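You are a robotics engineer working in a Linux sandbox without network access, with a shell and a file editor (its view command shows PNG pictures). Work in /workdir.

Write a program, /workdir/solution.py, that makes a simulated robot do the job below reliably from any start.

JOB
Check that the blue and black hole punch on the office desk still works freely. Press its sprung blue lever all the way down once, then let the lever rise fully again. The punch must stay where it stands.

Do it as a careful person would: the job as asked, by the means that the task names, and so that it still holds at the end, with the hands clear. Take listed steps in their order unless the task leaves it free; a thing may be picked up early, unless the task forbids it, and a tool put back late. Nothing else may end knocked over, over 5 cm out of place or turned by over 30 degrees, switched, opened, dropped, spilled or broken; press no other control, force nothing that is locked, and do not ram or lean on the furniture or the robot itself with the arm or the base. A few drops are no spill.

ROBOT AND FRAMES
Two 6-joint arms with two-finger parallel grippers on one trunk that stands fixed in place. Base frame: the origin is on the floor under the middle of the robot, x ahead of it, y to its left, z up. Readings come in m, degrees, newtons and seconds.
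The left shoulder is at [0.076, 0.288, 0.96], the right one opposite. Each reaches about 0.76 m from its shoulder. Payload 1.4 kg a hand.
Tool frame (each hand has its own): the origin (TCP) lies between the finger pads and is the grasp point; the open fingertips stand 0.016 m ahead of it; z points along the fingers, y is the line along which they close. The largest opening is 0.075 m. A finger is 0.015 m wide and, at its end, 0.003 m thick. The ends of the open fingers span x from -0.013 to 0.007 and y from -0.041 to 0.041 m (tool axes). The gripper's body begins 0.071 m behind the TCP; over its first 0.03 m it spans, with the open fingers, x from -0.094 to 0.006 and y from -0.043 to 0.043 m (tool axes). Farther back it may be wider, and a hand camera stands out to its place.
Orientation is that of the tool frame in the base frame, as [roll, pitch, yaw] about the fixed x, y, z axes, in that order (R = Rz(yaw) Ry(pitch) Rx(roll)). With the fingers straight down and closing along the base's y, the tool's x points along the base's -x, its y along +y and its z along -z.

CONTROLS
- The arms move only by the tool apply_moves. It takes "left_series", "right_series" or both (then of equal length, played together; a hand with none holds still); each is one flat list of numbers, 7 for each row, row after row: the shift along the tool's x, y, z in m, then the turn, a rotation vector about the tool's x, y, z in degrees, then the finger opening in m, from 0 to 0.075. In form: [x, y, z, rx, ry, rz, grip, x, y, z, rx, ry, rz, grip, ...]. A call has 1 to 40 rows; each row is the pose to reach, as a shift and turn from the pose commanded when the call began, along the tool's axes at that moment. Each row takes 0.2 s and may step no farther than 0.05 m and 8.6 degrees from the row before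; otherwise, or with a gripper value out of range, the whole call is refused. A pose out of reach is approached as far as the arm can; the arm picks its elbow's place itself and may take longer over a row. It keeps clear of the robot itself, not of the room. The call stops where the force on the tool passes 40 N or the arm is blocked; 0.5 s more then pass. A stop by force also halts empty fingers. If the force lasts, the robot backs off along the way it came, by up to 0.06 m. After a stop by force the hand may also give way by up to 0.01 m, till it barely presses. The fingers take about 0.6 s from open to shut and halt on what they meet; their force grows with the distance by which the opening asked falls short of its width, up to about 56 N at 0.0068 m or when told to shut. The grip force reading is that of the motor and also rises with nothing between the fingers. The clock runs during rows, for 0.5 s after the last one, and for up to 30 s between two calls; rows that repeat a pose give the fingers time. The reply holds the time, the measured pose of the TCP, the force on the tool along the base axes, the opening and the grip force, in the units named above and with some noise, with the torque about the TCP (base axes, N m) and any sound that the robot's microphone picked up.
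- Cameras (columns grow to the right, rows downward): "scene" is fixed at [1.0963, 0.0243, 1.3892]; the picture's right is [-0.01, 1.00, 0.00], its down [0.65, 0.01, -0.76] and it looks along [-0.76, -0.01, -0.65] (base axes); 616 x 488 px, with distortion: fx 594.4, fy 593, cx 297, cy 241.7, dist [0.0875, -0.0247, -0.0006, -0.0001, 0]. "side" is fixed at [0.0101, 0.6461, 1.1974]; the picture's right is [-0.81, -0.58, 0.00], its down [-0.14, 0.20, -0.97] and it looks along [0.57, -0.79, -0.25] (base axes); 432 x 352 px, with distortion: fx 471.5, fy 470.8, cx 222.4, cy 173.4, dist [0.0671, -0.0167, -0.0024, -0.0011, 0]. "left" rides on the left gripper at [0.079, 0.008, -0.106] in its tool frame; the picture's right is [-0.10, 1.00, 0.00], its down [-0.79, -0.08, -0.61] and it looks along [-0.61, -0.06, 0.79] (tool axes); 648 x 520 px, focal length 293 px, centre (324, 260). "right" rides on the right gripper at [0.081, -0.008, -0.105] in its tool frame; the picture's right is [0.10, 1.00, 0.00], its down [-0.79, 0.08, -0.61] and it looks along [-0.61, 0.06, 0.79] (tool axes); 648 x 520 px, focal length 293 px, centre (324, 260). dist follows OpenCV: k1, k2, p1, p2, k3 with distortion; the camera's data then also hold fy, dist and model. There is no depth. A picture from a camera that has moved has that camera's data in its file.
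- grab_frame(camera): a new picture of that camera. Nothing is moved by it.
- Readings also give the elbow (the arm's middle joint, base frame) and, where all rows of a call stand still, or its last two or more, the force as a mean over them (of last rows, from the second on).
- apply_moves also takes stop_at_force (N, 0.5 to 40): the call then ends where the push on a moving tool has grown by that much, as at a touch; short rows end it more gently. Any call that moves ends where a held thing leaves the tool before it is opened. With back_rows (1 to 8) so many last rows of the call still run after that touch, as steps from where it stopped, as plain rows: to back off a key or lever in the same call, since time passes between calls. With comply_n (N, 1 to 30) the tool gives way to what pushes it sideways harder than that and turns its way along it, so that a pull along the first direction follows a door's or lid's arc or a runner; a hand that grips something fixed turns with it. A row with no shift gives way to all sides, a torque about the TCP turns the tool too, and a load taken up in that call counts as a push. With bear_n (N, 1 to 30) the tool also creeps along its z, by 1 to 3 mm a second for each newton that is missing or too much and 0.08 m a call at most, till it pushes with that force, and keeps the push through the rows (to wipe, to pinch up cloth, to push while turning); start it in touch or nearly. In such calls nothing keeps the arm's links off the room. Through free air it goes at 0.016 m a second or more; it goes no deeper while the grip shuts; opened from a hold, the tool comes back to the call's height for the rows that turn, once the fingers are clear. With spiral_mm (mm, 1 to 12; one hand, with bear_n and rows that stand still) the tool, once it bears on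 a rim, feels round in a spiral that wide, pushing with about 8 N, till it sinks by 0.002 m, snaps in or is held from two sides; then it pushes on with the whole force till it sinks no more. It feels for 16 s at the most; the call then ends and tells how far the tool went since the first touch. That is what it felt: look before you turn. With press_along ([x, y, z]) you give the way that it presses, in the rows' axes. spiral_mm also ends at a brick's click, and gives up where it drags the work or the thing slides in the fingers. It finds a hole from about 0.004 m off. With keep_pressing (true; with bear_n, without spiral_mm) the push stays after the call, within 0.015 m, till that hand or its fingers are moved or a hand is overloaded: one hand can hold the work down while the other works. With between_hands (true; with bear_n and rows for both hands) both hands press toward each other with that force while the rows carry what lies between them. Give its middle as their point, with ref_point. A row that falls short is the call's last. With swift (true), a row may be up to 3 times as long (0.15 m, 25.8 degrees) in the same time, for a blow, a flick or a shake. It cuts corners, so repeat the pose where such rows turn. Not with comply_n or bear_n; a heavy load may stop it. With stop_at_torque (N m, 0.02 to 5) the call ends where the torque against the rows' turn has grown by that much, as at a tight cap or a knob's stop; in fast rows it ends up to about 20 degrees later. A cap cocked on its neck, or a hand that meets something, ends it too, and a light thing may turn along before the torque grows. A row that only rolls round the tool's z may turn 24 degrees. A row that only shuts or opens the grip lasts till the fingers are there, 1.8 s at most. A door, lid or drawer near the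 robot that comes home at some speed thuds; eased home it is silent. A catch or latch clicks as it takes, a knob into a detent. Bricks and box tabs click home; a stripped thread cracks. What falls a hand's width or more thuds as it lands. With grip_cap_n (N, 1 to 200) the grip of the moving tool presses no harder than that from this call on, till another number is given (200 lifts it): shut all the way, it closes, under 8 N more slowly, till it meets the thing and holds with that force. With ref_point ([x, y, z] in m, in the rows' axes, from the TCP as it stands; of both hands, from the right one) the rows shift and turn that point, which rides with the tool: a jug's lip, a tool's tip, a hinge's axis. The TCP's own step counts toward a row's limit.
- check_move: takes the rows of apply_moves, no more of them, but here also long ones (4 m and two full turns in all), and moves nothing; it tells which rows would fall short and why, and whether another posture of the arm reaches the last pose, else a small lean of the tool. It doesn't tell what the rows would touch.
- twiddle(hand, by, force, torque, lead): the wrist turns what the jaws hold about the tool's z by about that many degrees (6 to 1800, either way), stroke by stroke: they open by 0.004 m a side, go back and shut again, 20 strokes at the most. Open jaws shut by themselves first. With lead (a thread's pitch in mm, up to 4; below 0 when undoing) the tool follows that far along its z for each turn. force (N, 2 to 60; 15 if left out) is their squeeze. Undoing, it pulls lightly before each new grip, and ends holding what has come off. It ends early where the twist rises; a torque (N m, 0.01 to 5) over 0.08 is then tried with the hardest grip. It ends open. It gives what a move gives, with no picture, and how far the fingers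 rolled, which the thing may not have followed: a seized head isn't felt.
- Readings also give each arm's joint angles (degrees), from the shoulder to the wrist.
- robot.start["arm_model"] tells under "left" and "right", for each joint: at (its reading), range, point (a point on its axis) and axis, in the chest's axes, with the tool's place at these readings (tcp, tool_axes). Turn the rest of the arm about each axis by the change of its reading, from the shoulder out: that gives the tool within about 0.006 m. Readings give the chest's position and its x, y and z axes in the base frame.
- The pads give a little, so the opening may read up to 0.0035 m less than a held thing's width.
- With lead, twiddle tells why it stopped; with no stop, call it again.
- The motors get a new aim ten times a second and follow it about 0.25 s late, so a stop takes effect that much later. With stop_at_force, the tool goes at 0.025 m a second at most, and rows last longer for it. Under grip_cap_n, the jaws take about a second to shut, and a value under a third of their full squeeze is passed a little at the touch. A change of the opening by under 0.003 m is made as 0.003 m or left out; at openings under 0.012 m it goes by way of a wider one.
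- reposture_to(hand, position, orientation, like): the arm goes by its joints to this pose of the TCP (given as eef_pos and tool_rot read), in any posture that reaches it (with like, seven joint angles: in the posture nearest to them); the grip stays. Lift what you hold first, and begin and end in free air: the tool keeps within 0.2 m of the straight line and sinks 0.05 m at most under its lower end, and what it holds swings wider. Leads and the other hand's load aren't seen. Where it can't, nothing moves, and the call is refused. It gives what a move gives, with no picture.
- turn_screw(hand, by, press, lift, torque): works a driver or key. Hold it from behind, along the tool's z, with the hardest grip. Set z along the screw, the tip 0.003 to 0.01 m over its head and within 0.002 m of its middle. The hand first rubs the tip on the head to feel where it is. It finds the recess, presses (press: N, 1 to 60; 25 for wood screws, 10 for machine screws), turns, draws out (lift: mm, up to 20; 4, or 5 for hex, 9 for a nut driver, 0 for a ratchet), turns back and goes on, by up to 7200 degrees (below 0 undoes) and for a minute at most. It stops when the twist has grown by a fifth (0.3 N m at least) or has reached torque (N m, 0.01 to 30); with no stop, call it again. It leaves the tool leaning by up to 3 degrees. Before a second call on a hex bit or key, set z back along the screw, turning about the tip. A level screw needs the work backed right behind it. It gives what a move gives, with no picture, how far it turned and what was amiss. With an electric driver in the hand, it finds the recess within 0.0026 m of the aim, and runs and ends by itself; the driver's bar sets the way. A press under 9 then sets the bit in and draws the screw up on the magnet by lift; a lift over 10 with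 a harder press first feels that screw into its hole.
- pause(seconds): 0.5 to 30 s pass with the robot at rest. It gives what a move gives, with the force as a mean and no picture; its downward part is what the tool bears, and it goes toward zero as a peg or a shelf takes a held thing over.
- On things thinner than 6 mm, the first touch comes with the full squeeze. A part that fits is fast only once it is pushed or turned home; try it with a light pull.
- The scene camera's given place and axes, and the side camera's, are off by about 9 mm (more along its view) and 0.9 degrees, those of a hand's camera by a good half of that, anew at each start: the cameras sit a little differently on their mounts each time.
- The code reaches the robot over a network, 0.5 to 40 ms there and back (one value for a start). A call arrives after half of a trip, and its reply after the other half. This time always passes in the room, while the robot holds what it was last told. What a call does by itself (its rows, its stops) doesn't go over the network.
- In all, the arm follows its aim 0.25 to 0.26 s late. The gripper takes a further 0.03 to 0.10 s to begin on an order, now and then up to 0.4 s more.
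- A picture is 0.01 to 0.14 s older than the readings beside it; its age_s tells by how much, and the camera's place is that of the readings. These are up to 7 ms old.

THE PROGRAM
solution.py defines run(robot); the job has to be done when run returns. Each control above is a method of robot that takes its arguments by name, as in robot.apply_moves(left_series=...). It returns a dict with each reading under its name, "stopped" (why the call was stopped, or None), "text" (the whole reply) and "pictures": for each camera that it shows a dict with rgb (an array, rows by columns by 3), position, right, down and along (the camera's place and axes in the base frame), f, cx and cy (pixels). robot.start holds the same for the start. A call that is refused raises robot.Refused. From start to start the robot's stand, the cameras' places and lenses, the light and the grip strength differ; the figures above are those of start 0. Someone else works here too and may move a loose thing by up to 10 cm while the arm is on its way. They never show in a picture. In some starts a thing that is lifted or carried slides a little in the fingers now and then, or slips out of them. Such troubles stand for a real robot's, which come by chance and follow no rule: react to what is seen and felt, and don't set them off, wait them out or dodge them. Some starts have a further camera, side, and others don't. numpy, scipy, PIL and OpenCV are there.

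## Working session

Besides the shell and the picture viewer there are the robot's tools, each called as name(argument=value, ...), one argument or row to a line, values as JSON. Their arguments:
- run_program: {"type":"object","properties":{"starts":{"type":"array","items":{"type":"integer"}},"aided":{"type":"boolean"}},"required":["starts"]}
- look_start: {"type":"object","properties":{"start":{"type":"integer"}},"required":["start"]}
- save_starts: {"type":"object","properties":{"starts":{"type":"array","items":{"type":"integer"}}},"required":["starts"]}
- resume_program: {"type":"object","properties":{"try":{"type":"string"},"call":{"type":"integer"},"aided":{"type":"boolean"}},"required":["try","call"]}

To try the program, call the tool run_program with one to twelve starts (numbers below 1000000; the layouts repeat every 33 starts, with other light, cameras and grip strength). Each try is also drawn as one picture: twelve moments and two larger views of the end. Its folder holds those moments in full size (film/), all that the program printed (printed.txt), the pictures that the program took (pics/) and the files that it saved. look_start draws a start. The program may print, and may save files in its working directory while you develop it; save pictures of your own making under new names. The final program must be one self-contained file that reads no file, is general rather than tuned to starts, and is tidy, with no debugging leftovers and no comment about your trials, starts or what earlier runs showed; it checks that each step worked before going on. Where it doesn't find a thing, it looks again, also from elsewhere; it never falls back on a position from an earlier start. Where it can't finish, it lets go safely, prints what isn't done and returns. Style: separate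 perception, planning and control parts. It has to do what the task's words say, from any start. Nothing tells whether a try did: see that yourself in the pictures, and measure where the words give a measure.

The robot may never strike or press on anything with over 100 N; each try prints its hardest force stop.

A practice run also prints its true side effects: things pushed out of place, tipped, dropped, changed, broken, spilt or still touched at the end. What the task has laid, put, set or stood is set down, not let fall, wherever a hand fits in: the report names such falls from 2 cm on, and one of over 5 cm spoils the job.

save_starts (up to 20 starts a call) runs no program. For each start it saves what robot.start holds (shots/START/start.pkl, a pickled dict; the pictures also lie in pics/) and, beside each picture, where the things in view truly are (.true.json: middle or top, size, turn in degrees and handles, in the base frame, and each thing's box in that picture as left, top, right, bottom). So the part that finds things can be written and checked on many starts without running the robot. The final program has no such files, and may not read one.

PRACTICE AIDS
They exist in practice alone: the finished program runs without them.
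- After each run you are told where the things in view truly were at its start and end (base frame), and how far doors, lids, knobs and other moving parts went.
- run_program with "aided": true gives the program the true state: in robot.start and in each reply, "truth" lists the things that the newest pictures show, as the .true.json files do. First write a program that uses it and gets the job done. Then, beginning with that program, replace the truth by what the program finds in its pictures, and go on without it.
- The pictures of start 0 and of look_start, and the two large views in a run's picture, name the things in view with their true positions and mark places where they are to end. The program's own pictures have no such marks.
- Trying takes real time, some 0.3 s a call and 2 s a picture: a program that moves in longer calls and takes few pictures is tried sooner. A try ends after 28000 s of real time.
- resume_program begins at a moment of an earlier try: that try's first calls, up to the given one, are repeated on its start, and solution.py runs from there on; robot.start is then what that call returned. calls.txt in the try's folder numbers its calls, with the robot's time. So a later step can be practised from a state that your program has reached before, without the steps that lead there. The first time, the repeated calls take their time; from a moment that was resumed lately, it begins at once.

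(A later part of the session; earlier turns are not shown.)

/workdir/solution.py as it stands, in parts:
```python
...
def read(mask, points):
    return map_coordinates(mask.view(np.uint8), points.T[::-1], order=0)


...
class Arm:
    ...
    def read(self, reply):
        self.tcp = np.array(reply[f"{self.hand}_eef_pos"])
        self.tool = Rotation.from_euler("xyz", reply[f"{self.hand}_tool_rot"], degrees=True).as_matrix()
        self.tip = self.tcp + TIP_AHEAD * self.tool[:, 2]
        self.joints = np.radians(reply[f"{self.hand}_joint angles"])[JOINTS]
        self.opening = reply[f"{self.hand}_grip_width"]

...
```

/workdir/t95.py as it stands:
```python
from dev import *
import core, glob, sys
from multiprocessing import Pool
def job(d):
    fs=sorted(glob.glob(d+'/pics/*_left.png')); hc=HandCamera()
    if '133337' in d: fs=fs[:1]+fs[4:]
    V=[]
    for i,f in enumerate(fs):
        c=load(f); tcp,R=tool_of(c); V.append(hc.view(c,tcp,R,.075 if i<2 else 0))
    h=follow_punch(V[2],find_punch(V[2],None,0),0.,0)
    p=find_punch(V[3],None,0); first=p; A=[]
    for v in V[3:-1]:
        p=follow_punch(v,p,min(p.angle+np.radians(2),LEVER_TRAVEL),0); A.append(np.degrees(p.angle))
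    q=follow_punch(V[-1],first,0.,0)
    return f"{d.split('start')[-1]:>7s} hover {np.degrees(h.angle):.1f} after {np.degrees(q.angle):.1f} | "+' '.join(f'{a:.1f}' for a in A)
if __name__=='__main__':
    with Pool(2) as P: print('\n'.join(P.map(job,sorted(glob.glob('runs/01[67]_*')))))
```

run_program(
  starts=[3300,6604,9905,13206,16510,19811,23112,26413,29717,33015,36318,39609],
)

```text
start 3300: the program ran to its end; ended at 53 s after 32 calls; force stops 0; side effects: none; picture: runs/018_start3300/film.png
truly, at the start (base frame, m): hole punch lever middle [0.746, 0.081, 0.808], turned to -0.0 degrees (shut 0.0, open 16.0)
truly, at the end (base frame, m): hole punch lever middle [0.746, 0.081, 0.808], turned to -0.0 degrees (shut 0.0, open 16.0)
truly, parts that move: hole punch lever turns from 0 (shut) to 16 (open) degrees: -0 at the start, -0 to 16 on the way, -0 at the end
Done: the lever went down to its stop and rose fully again; the punch stayed in place.

start 6604: the program ran to its end; ended at 58 s after 36 calls; force stops 0; side effects: none; picture: runs/018_start6604/film.png
truly, at the start (base frame, m): hole punch lever middle [0.675, 0.011, 0.808], turned to -0.0 degrees (shut 0.0, open 16.0)
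truly, at the end (base frame, m): hole punch lever middle [0.675, 0.011, 0.808], turned to -0.0 degrees (shut 0.0, open 16.0)
truly, parts that move: hole punch lever turns from 0 (shut) to 16 (open) degrees: -0 at the start, -0 to 16 on the way, -0 at the end
Done: the lever went down to its stop and rose fully again; the punch stayed in place.

start 9905: the program ran to its end; ended at 57 s after 34 calls; force stops 0; side effects: none; picture: runs/018_start9905/film.png
truly, at the start (base frame, m): hole punch lever middle [0.71, 0.046, 0.808], turned to -0.0 degrees (shut 0.0, open 16.0); safe ok key middle [0.318, 0.547, 1.016], slid to -0.0 (shut 0.0, open 0.003); safe nine key middle [0.318, 0.547, 1.044], slid to -0.0 (shut 0.0, open 0.003); safe six key middle [0.318, 0.547, 1.072], slid to -0.0 (shut 0.0, open 0.003); safe three key middle [0.318, 0.547, 1.1], slid to -0.0 (shut 0.0, open 0.003); safe zero key middle [0.299, 0.567, 1.016], slid to -0.0 (shut 0.0, open 0.003); safe eight key middle [0.299, 0.567, 1.044], slid to -0.0 (shut 0.0, open 0.003); safe five key middle [0.299, 0.567, 1.072], slid to -0.0 (shut 0.0, open 0.003); safe two key middle [0.299, 0.567, 1.1], slid to -0.0 (shut 0.0, open 0.003); safe clear key middle [0.279, 0.587, 1.016], slid to -0.0 (shut 0.0, open 0.003); safe seven key middle [0.279, 0.587, 1.044], slid to -0.0 (shut 0.0, open 0.003); safe four key middle [0.279, 0.587, 1.072], slid to -0.0 (shut 0.0, open 0.003)
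truly, at the end (base frame, m): hole punch lever middle [0.71, 0.046, 0.808], turned to -0.0 degrees (shut 0.0, open 16.0); safe ok key middle [0.318, 0.547, 1.016], slid to -0.0 (shut 0.0, open 0.003); safe nine key middle [0.318, 0.547, 1.044], slid to -0.0 (shut 0.0, open 0.003); safe six key middle [0.318, 0.547, 1.072], slid to -0.0 (shut 0.0, open 0.003); safe three key middle [0.318, 0.547, 1.1], slid to -0.0 (shut 0.0, open 0.003); safe zero key middle [0.299, 0.567, 1.016], slid to -0.0 (shut 0.0, open 0.003); safe eight key middle [0.299, 0.567, 1.044], slid to -0.0 (shut 0.0, open 0.003); safe five key middle [0.299, 0.567, 1.072], slid to -0.0 (shut 0.0, open 0.003); safe two key middle [0.299, 0.567, 1.1], slid to -0.0 (shut 0.0, open 0.003); safe clear key middle [0.279, 0.587, 1.016], slid to -0.0 (shut 0.0, open 0.003); safe seven key middle [0.279, 0.587, 1.044], slid to -0.0 (shut 0.0, open 0.003); safe four key middle [0.279, 0.587, 1.072], slid to -0.0 (shut 0.0, open 0.003)
truly, parts that move: hole punch lever turns from 0 (shut) to 16 (open) degrees: -0 at the start, -0 to 16 on the way, -0 at the end; safe ok key slides from 0 (shut) to 3 (open) mm: -0 at the start, -0 to -0 on the way, -0 at the end; safe nine key slides from 0 (shut) to 3 (open) mm: -0 at the start, -0 to -0 on the way, -0 at the end; safe six key slides from 0 (shut) to 3 (open) mm: -0 at the start, -0 to -0 on the way, -0 at the end; safe three key slides from 0 (shut) to 3 (open) mm: -0 at the start, -0 to -0 on the way, -0 at the end; safe zero key slides from 0 (shut) to 3 (open) mm: -0 at the start, -0 to -0 on the way, -0 at the end; safe eight key slides from 0 (shut) to 3 (open) mm: -0 at the start, -0 to -0 on the way, -0 at the end; safe five key slides from 0 (shut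) to 3 (open) mm: -0 at the start, -0 to -0 on the way, -0 at the end
Done: the lever went down to its stop and rose fully again; the punch stayed in place.

start 13206: the program ran to its end; ended at 58 s after 34 calls; force stops 0; side effects: none; picture: runs/018_start13206/film.png
truly, at the start (base frame, m): hole punch lever middle [0.746, 0.081, 0.808], turned to -0.0 degrees (shut 0.0, open 16.0)
truly, at the end (base frame, m): hole punch lever middle [0.746, 0.081, 0.808], turned to -0.0 degrees (shut 0.0, open 16.0)
truly, parts that move: hole punch lever turns from 0 (shut) to 16 (open) degrees: -0 at the start, -0 to 16 on the way, -0 at the end
Done: the lever went down to its stop and rose fully again; the punch stayed in place.

start 16510: the program ran to its end; ended at 53 s after 34 calls; force stops 0; side effects: none; picture: runs/018_start16510/film.png
truly, at the start (base frame, m): hole punch lever middle [0.675, 0.01, 0.808], turned to -0.0 degrees (shut 0.0, open 16.0); safe ok key middle [0.283, 0.512, 1.016], slid to -0.0 (shut 0.0, open 0.003); safe nine key middle [0.283, 0.512, 1.044], slid to -0.0 (shut 0.0, open 0.003); safe six key middle [0.283, 0.512, 1.072], slid to -0.0 (shut 0.0, open 0.003); safe three key middle [0.283, 0.512, 1.1], slid to -0.0 (shut 0.0, open 0.003); safe zero key middle [0.263, 0.532, 1.016], slid to -0.0 (shut 0.0, open 0.003); safe eight key middle [0.263, 0.532, 1.044], slid to -0.0 (shut 0.0, open 0.003); safe five key middle [0.263, 0.532, 1.072], slid to -0.0 (shut 0.0, open 0.003); safe two key middle [0.263, 0.532, 1.1], slid to -0.0 (shut 0.0, open 0.003); hole punch middle [0.682, 0.018, 0.769], turned -45.0 degrees; safe clear key middle [0.243, 0.552, 1.016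], slid to -0.0 (shut 0.0, open 0.003); safe seven key middle [0.243, 0.552, 1.044], slid to -0.0 (shut 0.0, open 0.003)
truly, at the end (base frame, m): hole punch lever middle [0.675, 0.01, 0.808], turned to -0.0 degrees (shut 0.0, open 16.0); safe ok key middle [0.283, 0.512, 1.016], slid to -0.0 (shut 0.0, open 0.003); safe nine key middle [0.283, 0.512, 1.044], slid to -0.0 (shut 0.0, open 0.003); safe six key middle [0.283, 0.512, 1.072], slid to -0.0 (shut 0.0, open 0.003); safe three key middle [0.283, 0.512, 1.1], slid to -0.0 (shut 0.0, open 0.003); safe zero key middle [0.263, 0.532, 1.016], slid to -0.0 (shut 0.0, open 0.003); safe eight key middle [0.263, 0.532, 1.044], slid to -0.0 (shut 0.0, open 0.003); safe five key middle [0.263, 0.532, 1.072], slid to -0.0 (shut 0.0, open 0.003); hole punch middle [0.682, 0.018, 0.769], turned -45.0 degrees; safe two key middle [0.263, 0.532, 1.1], slid to -0.0 (shut 0.0, open 0.003); safe clear key middle [0.243, 0.552, 1.016], slid to -0.0 (shut 0.0, open 0.003)
truly, parts that move: hole punch lever turns from 0 (shut) to 16 (open) degrees: -0 at the start, -0 to 16 on the way, -0 at the end; safe ok key slides from 0 (shut) to 3 (open) mm: -0 at the start, -0 to -0 on the way, -0 at the end; safe nine key slides from 0 (shut) to 3 (open) mm: -0 at the start, -0 to -0 on the way, -0 at the end; safe six key slides from 0 (shut) to 3 (open) mm: -0 at the start, -0 to -0 on the way, -0 at the end; safe three key slides from 0 (shut) to 3 (open) mm: -0 at the start, -0 to -0 on the way, -0 at the end; safe zero key slides from 0 (shut) to 3 (open) mm: -0 at the start, -0 to -0 on the way, -0 at the end; safe eight key slides from 0 (shut) to 3 (open) mm: -0 at the start, -0 to -0 on the way, -0 at the end; safe five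 key slides from 0 (shut) to 3 (open) mm: -0 at the start, -0 to -0 on the way, -0 at the end
Done: the lever went down to its stop and rose fully again; the punch stayed in place.

start 19811: the program ran to its end; ended at 48 s after 32 calls; force stops 0; side effects: none; picture: runs/018_start19811/film.png
truly, at the start (base frame, m): hole punch lever middle [0.71, 0.046, 0.808], turned to -0.0 degrees (shut 0.0, open 16.0); safe ok key middle [0.318, 0.548, 1.016], slid to -0.0 (shut 0.0, open 0.003); safe nine key middle [0.318, 0.548, 1.044], slid to -0.0 (shut 0.0, open 0.003); safe zero key middle [0.298, 0.567, 1.016], slid to -0.0 (shut 0.0, open 0.003); safe eight key middle [0.298, 0.567, 1.044], slid to -0.0 (shut 0.0, open 0.003); safe clear key middle [0.279, 0.587, 1.016], slid to -0.0 (shut 0.0, open 0.003); safe seven key middle [0.279, 0.587, 1.044], slid to -0.0 (shut 0.0, open 0.003)
truly, at the end (base frame, m): hole punch lever middle [0.711, 0.046, 0.808], turned to -0.0 degrees (shut 0.0, open 16.0); safe ok key middle [0.318, 0.548, 1.016], slid to -0.0 (shut 0.0, open 0.003); safe nine key middle [0.318, 0.548, 1.044], slid to -0.0 (shut 0.0, open 0.003); safe zero key middle [0.298, 0.567, 1.016], slid to -0.0 (shut 0.0, open 0.003); safe eight key middle [0.298, 0.567, 1.044], slid to -0.0 (shut 0.0, open 0.003); safe clear key middle [0.279, 0.587, 1.016], slid to -0.0 (shut 0.0, open 0.003); safe seven key middle [0.279, 0.587, 1.044], slid to -0.0 (shut 0.0, open 0.003)
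truly, parts that move: hole punch lever turns from 0 (shut) to 16 (open) degrees: -0 at the start, -0 to 16 on the way, -0 at the end; safe ok key slides from 0 (shut) to 3 (open) mm: -0 at the start, -0 to -0 on the way, -0 at the end; safe nine key slides from 0 (shut) to 3 (open) mm: -0 at the start, -0 to -0 on the way, -0 at the end; safe zero key slides from 0 (shut) to 3 (open) mm: -0 at the start, -0 to -0 on the way, -0 at the end; safe eight key slides from 0 (shut) to 3 (open) mm: -0 at the start, -0 to -0 on the way, -0 at the end; safe clear key slides from 0 (shut) to 3 (open) mm: -0 at the start, -0 to -0 on the way, -0 at the end; safe seven key slides from 0 (shut) to 3 (open) mm: -0 at the start, -0 to -0 on the way, -0 at the end
Done: the lever went down to its stop and rose fully again; the punch stayed in place.

start 23112: the program ran to its end; ended at 50 s after 32 calls; force stops 0; side effects: none; picture: runs/018_start23112/film.png
truly, at the start (base frame, m): hole punch lever middle [0.746, 0.081, 0.808], turned to -0.0 degrees (shut 0.0, open 16.0)
truly, at the end (base frame, m): hole punch lever middle [0.746, 0.081, 0.808], turned to -0.0 degrees (shut 0.0, open 16.0)
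truly, parts that move: hole punch lever turns from 0 (shut) to 16 (open) degrees: -0 at the start, -0 to 16 on the way, -0 at the end
Done: the lever went down to its stop and rose fully again; the punch stayed in place.

start 26413: the program ran to its end; ended at 53 s after 34 calls; force stops 0; side effects: none; picture: runs/018_start26413/film.png
truly, at the start (base frame, m): hole punch lever middle [0.675, 0.011, 0.808], turned to -0.0 degrees (shut 0.0, open 16.0); hole punch middle [0.682, 0.018, 0.769], turned -45.0 degrees
truly, at the end (base frame, m): hole punch lever middle [0.675, 0.011, 0.808], turned to -0.0 degrees (shut 0.0, open 16.0); hole punch middle [0.682, 0.018, 0.769], turned -45.0 degrees
truly, parts that move: hole punch lever turns from 0 (shut) to 16 (open) degrees: -0 at the start, -0 to 16 on the way, -0 at the end
Done: the lever went down to its stop and rose fully again; the punch stayed in place.

start 29717: the program ran to its end; ended at 57 s after 34 calls; force stops 0; side effects: none; picture: runs/018_start29717/film.png
truly, at the start (base frame, m): hole punch lever middle [0.71, 0.046, 0.808], turned to -0.0 degrees (shut 0.0, open 16.0); safe ok key middle [0.318, 0.548, 1.016], slid to -0.0 (shut 0.0, open 0.003); safe nine key middle [0.318, 0.548, 1.044], slid to -0.0 (shut 0.0, open 0.003); safe six key middle [0.318, 0.548, 1.072], slid to -0.0 (shut 0.0, open 0.003); safe three key middle [0.318, 0.548, 1.1], slid to -0.0 (shut 0.0, open 0.003)
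truly, at the end (base frame, m): hole punch lever middle [0.71, 0.046, 0.808], turned to -0.0 degrees (shut 0.0, open 16.0); safe ok key middle [0.318, 0.548, 1.016], slid to -0.0 (shut 0.0, open 0.003); safe nine key middle [0.318, 0.548, 1.044], slid to -0.0 (shut 0.0, open 0.003); safe six key middle [0.318, 0.548, 1.072], slid to -0.0 (shut 0.0, open 0.003); safe three key middle [0.318, 0.548, 1.1], slid to -0.0 (shut 0.0, open 0.003)
truly, parts that move: hole punch lever turns from 0 (shut) to 16 (open) degrees: -0 at the start, -0 to 16 on the way, -0 at the end; safe ok key slides from 0 (shut) to 3 (open) mm: -0 at the start, -0 to -0 on the way, -0 at the end; safe nine key slides from 0 (shut) to 3 (open) mm: -0 at the start, -0 to -0 on the way, -0 at the end; safe six key slides from 0 (shut) to 3 (open) mm: -0 at the start, -0 to -0 on the way, -0 at the end; safe three key slides from 0 (shut) to 3 (open) mm: -0 at the start, -0 to -0 on the way, -0 at the end
Done: the lever went down to its stop and rose fully again; the punch stayed in place.

start 33015: the program ran to its end; ended at 57 s after 34 calls; force stops 0; side effects: none; picture: runs/018_start33015/film.png
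truly, at the start (base frame, m): hole punch lever middle [0.746, 0.081, 0.808], turned to -0.0 degrees (shut 0.0, open 16.0); safe ok key middle [0.354, 0.583, 1.016], slid to -0.0 (shut 0.0, open 0.003); safe nine key middle [0.354, 0.583, 1.044], slid to -0.0 (shut 0.0, open 0.003); safe six key middle [0.354, 0.583, 1.072], slid to -0.0 (shut 0.0, open 0.003)
truly, at the end (base frame, m): hole punch lever middle [0.746, 0.081, 0.808], turned to -0.0 degrees (shut 0.0, open 16.0); safe ok key middle [0.354, 0.583, 1.016], slid to -0.0 (shut 0.0, open 0.003); safe nine key middle [0.354, 0.583, 1.044], slid to -0.0 (shut 0.0, open 0.003); safe six key middle [0.354, 0.583, 1.072], slid to -0.0 (shut 0.0, open 0.003)
truly, parts that move: hole punch lever turns from 0 (shut) to 16 (open) degrees: -0 at the start, -0 to 16 on the way, -0 at the end; safe ok key slides from 0 (shut) to 3 (open) mm: -0 at the start, -0 to -0 on the way, -0 at the end; safe nine key slides from 0 (shut) to 3 (open) mm: -0 at the start, -0 to -0 on the way, -0 at the end; safe six key slides from 0 (shut) to 3 (open) mm: -0 at the start, -0 to -0 on the way, -0 at the end
Done: the lever went down to its stop and rose fully again; the punch stayed in place.

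start 36318: the program ran to its end; ended at 52 s after 34 calls; force stops 0; side effects: none; picture: runs/018_start36318/film.png
truly, at the start (base frame, m): hole punch lever middle [0.675, 0.01, 0.808], turned to -0.0 degrees (shut 0.0, open 16.0); safe ok key middle [0.283, 0.512, 1.016], slid to -0.0 (shut 0.0, open 0.003); safe nine key middle [0.283, 0.512, 1.044], slid to -0.0 (shut 0.0, open 0.003); safe six key middle [0.283, 0.512, 1.072], slid to -0.0 (shut 0.0, open 0.003); safe three key middle [0.283, 0.512, 1.1], slid to -0.0 (shut 0.0, open 0.003); safe zero key middle [0.263, 0.532, 1.016], slid to -0.0 (shut 0.0, open 0.003); safe eight key middle [0.263, 0.532, 1.044], slid to -0.0 (shut 0.0, open 0.003); safe five key middle [0.263, 0.532, 1.072], slid to -0.0 (shut 0.0, open 0.003); safe two key middle [0.263, 0.532, 1.1], slid to -0.0 (shut 0.0, open 0.003); safe clear key middle [0.243, 0.552, 1.016], slid to -0.0 (shut 0.0, open 0.003); safe seven key middle [0.243, 0.552, 1.044], slid to -0.0 (shut 0.0, open 0.003); safe four key middle [0.243, 0.552, 1.072], slid to -0.0 (shut 0.0, open 0.003); safe one key middle [0.243, 0.552, 1.1], slid to -0.0 (shut 0.0, open 0.003)
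truly, at the end (base frame, m): hole punch lever middle [0.675, 0.01, 0.808], turned to -0.0 degrees (shut 0.0, open 16.0); safe ok key middle [0.283, 0.512, 1.016], slid to -0.0 (shut 0.0, open 0.003); safe nine key middle [0.283, 0.512, 1.044], slid to -0.0 (shut 0.0, open 0.003); safe six key middle [0.283, 0.512, 1.072], slid to -0.0 (shut 0.0, open 0.003); safe three key middle [0.283, 0.512, 1.1], slid to -0.0 (shut 0.0, open 0.003); safe zero key middle [0.263, 0.532, 1.016], slid to -0.0 (shut 0.0, open 0.003); safe eight key middle [0.263, 0.532, 1.044], slid to -0.0 (shut 0.0, open 0.003); safe five key middle [0.263, 0.532, 1.072], slid to -0.0 (shut 0.0, open 0.003); safe two key middle [0.263, 0.532, 1.1], slid to -0.0 (shut 0.0, open 0.003); safe clear key middle [0.243, 0.552, 1.016], slid to -0.0 (shut 0.0, open 0.003); safe seven key middle [0.243, 0.552, 1.044], slid to -0.0 (shut 0.0, open 0.003); safe four key middle [0.243, 0.552, 1.072], slid to -0.0 (shut 0.0, open 0.003); safe one key middle [0.243, 0.552, 1.1], slid to -0.0 (shut 0.0, open 0.003)
truly, parts that move: hole punch lever turns from 0 (shut) to 16 (open) degrees: -0 at the start, -0 to 16 on the way, -0 at the end; safe ok key slides from 0 (shut) to 3 (open) mm: -0 at the start, -0 to -0 on the way, -0 at the end; safe nine key slides from 0 (shut) to 3 (open) mm: -0 at the start, -0 to -0 on the way, -0 at the end; safe six key slides from 0 (shut) to 3 (open) mm: -0 at the start, -0 to -0 on the way, -0 at the end; safe three key slides from 0 (shut) to 3 (open) mm: -0 at the start, -0 to -0 on the way, -0 at the end; safe zero key slides from 0 (shut) to 3 (open) mm: -0 at the start, -0 to -0 on the way, -0 at the end; safe eight key slides from 0 (shut) to 3 (open) mm: -0 at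 the start, -0 to -0 on the way, -0 at the end; safe five key slides from 0 (shut) to 3 (open) mm: -0 at the start, -0 to -0 on the way, -0 at the end
Done: the lever went down to its stop and rose fully again; the punch stayed in place.

start 39609: the program ran to its end; ended at 58 s after 34 calls; force stops 0; side effects: none; picture: runs/018_start39609/film.png
truly, at the start (base frame, m): hole punch lever middle [0.746, 0.081, 0.808], turned to -0.0 degrees (shut 0.0, open 16.0)
truly, at the end (base frame, m): hole punch lever middle [0.746, 0.081, 0.808], turned to -0.0 degrees (shut 0.0, open 16.0); safe ok key middle [0.353, 0.583, 1.016], slid to -0.0 (shut 0.0, open 0.003)
truly, parts that move: hole punch lever turns from 0 (shut) to 16 (open) degrees: -0 at the start, -0 to 16 on the way, -0 at the end; safe ok key slides from 0 (shut) to 3 (open) mm: -0 at the start, -0 to -0 on the way, -0 at the end
Done: the lever went down to its stop and rose fully again; the punch stayed in place.
```

View /workdir/runs/018_start39609/film.png

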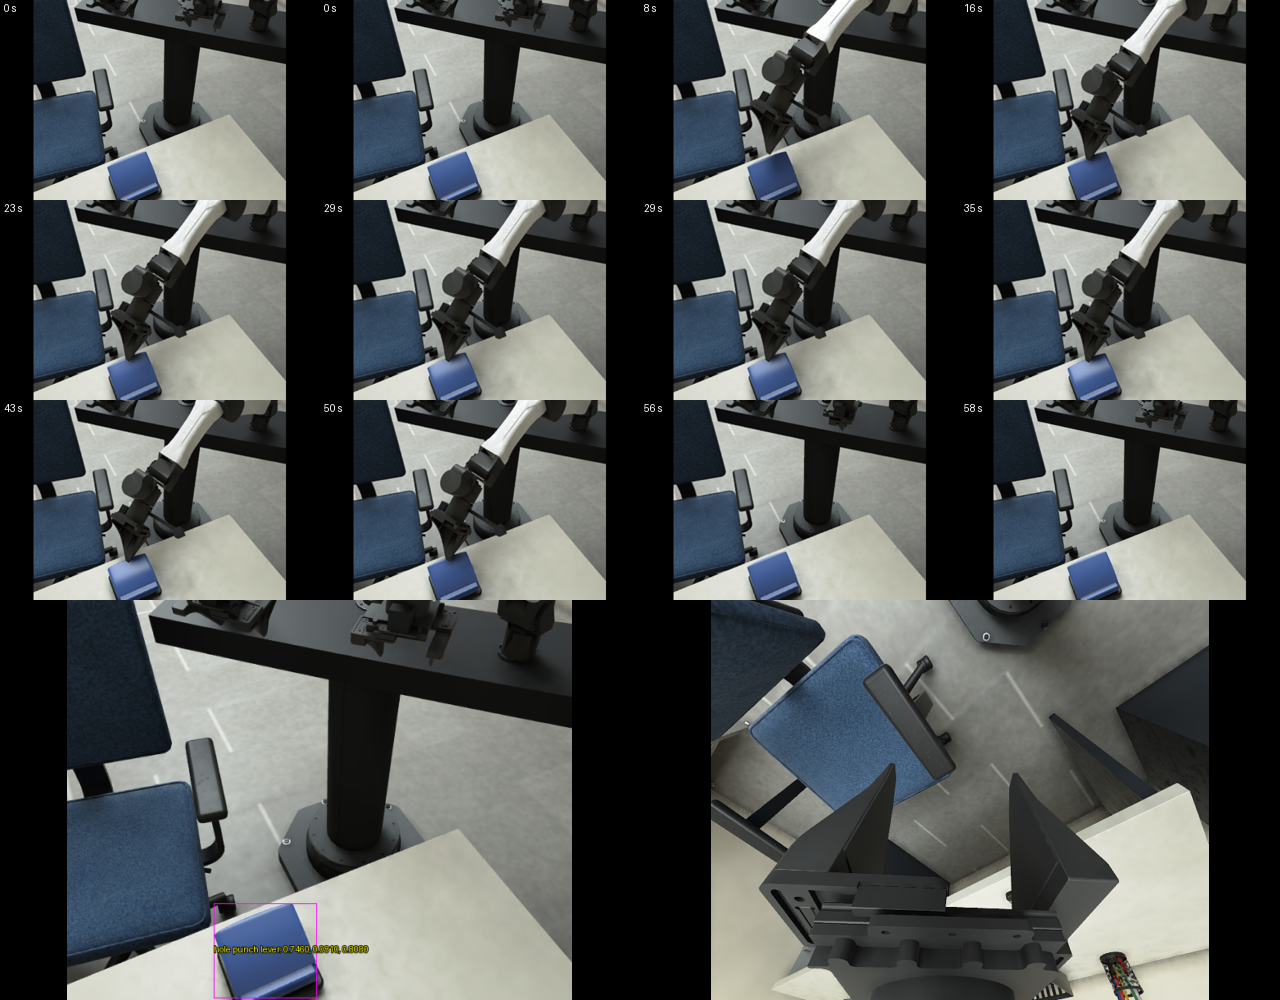

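```bash
cd /workdir && cmp solution.py runs/018_start39609/solution.py && echo same; grep -n "open(\|truth\|imwrite\|pickle" solution.py; cat runs/018_*/printed.txt | sort | uniq -c; python - <<'E'
import ast,re
s=open('solution.py').read(); t=ast.parse(s)
names=[n.name for n in ast.walk(t) if isinstance(n,(ast.FunctionDef,ast.ClassDef))]+[x.id for n in t.body if isinstance(n,ast.Assign) for x in ast.walk(n.targets[0]) if isinstance(x,ast.Name)]
print('unused:',[n for n in names if len(re.findall(r'\b'+n+r'\b',s))<2 and n!='run'])
E
sed -i "s/runs\/01\[67\]_\*/runs\/018_*/" t95.py; OMP_NUM_THREADS=1 timeout 500 python t95.py
```

```text
same
     12 Done: the lever went down to its stop and rose fully again; the punch stayed in place.
unused: []
  13206 hover 0.9 after 1.4 | 1.3 1.3 0.9 1.7 4.3 7.1 8.7 11.6 14.1 16.4 16.4
  16510 hover 0.9 after 1.7 | 1.0 1.0 0.9 3.5 6.8 8.5 12.0 14.4 16.8 16.7 16.8
  19811 hover 1.3 after 1.1 | 1.1 1.1 1.4 2.8 7.8 9.6 13.5 16.7 16.6 16.6
  23112 hover 1.4 after 1.6 | 1.1 1.1 1.3 2.3 5.9 9.3 12.4 16.4 16.4 16.4
  26413 hover 0.9 after 1.3 | 0.6 0.6 1.2 5.6 6.5 9.4 12.6 16.0 17.2 17.1 17.3
  29717 hover 0.8 after 1.3 | 1.1 1.1 1.4 3.2 7.1 7.6 10.3 13.6 16.0 16.6 16.6
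   3300 hover 1.5 after 1.3 | 1.3 1.2 1.3 3.1 6.3 10.2 14.1 16.4 16.4 16.5
  33015 hover 0.9 after 1.2 | 1.0 1.0 1.1 2.4 5.7 9.2 11.7 14.5 16.4 16.5 16.5
  36318 hover 0.9 after 1.1 | 0.8 0.9 1.1 3.2 6.4 8.6 12.0 15.4 16.7 16.9 16.9
  39609 hover 0.9 after 1.3 | 1.2 1.2 0.9 1.5 4.2 7.3 10.4 12.6 14.9 16.1 16.4
   6604 hover 1.0 after 1.4 | 1.0 1.6 1.3 1.0 2.6 5.7 9.5 11.7 14.4 16.7 16.7 16.7
   9905 hover 0.4 after 1.8 | 1.7 2.6 1.2 2.8 4.2 7.7 9.9 11.8 14.2 16.2 16.5
```

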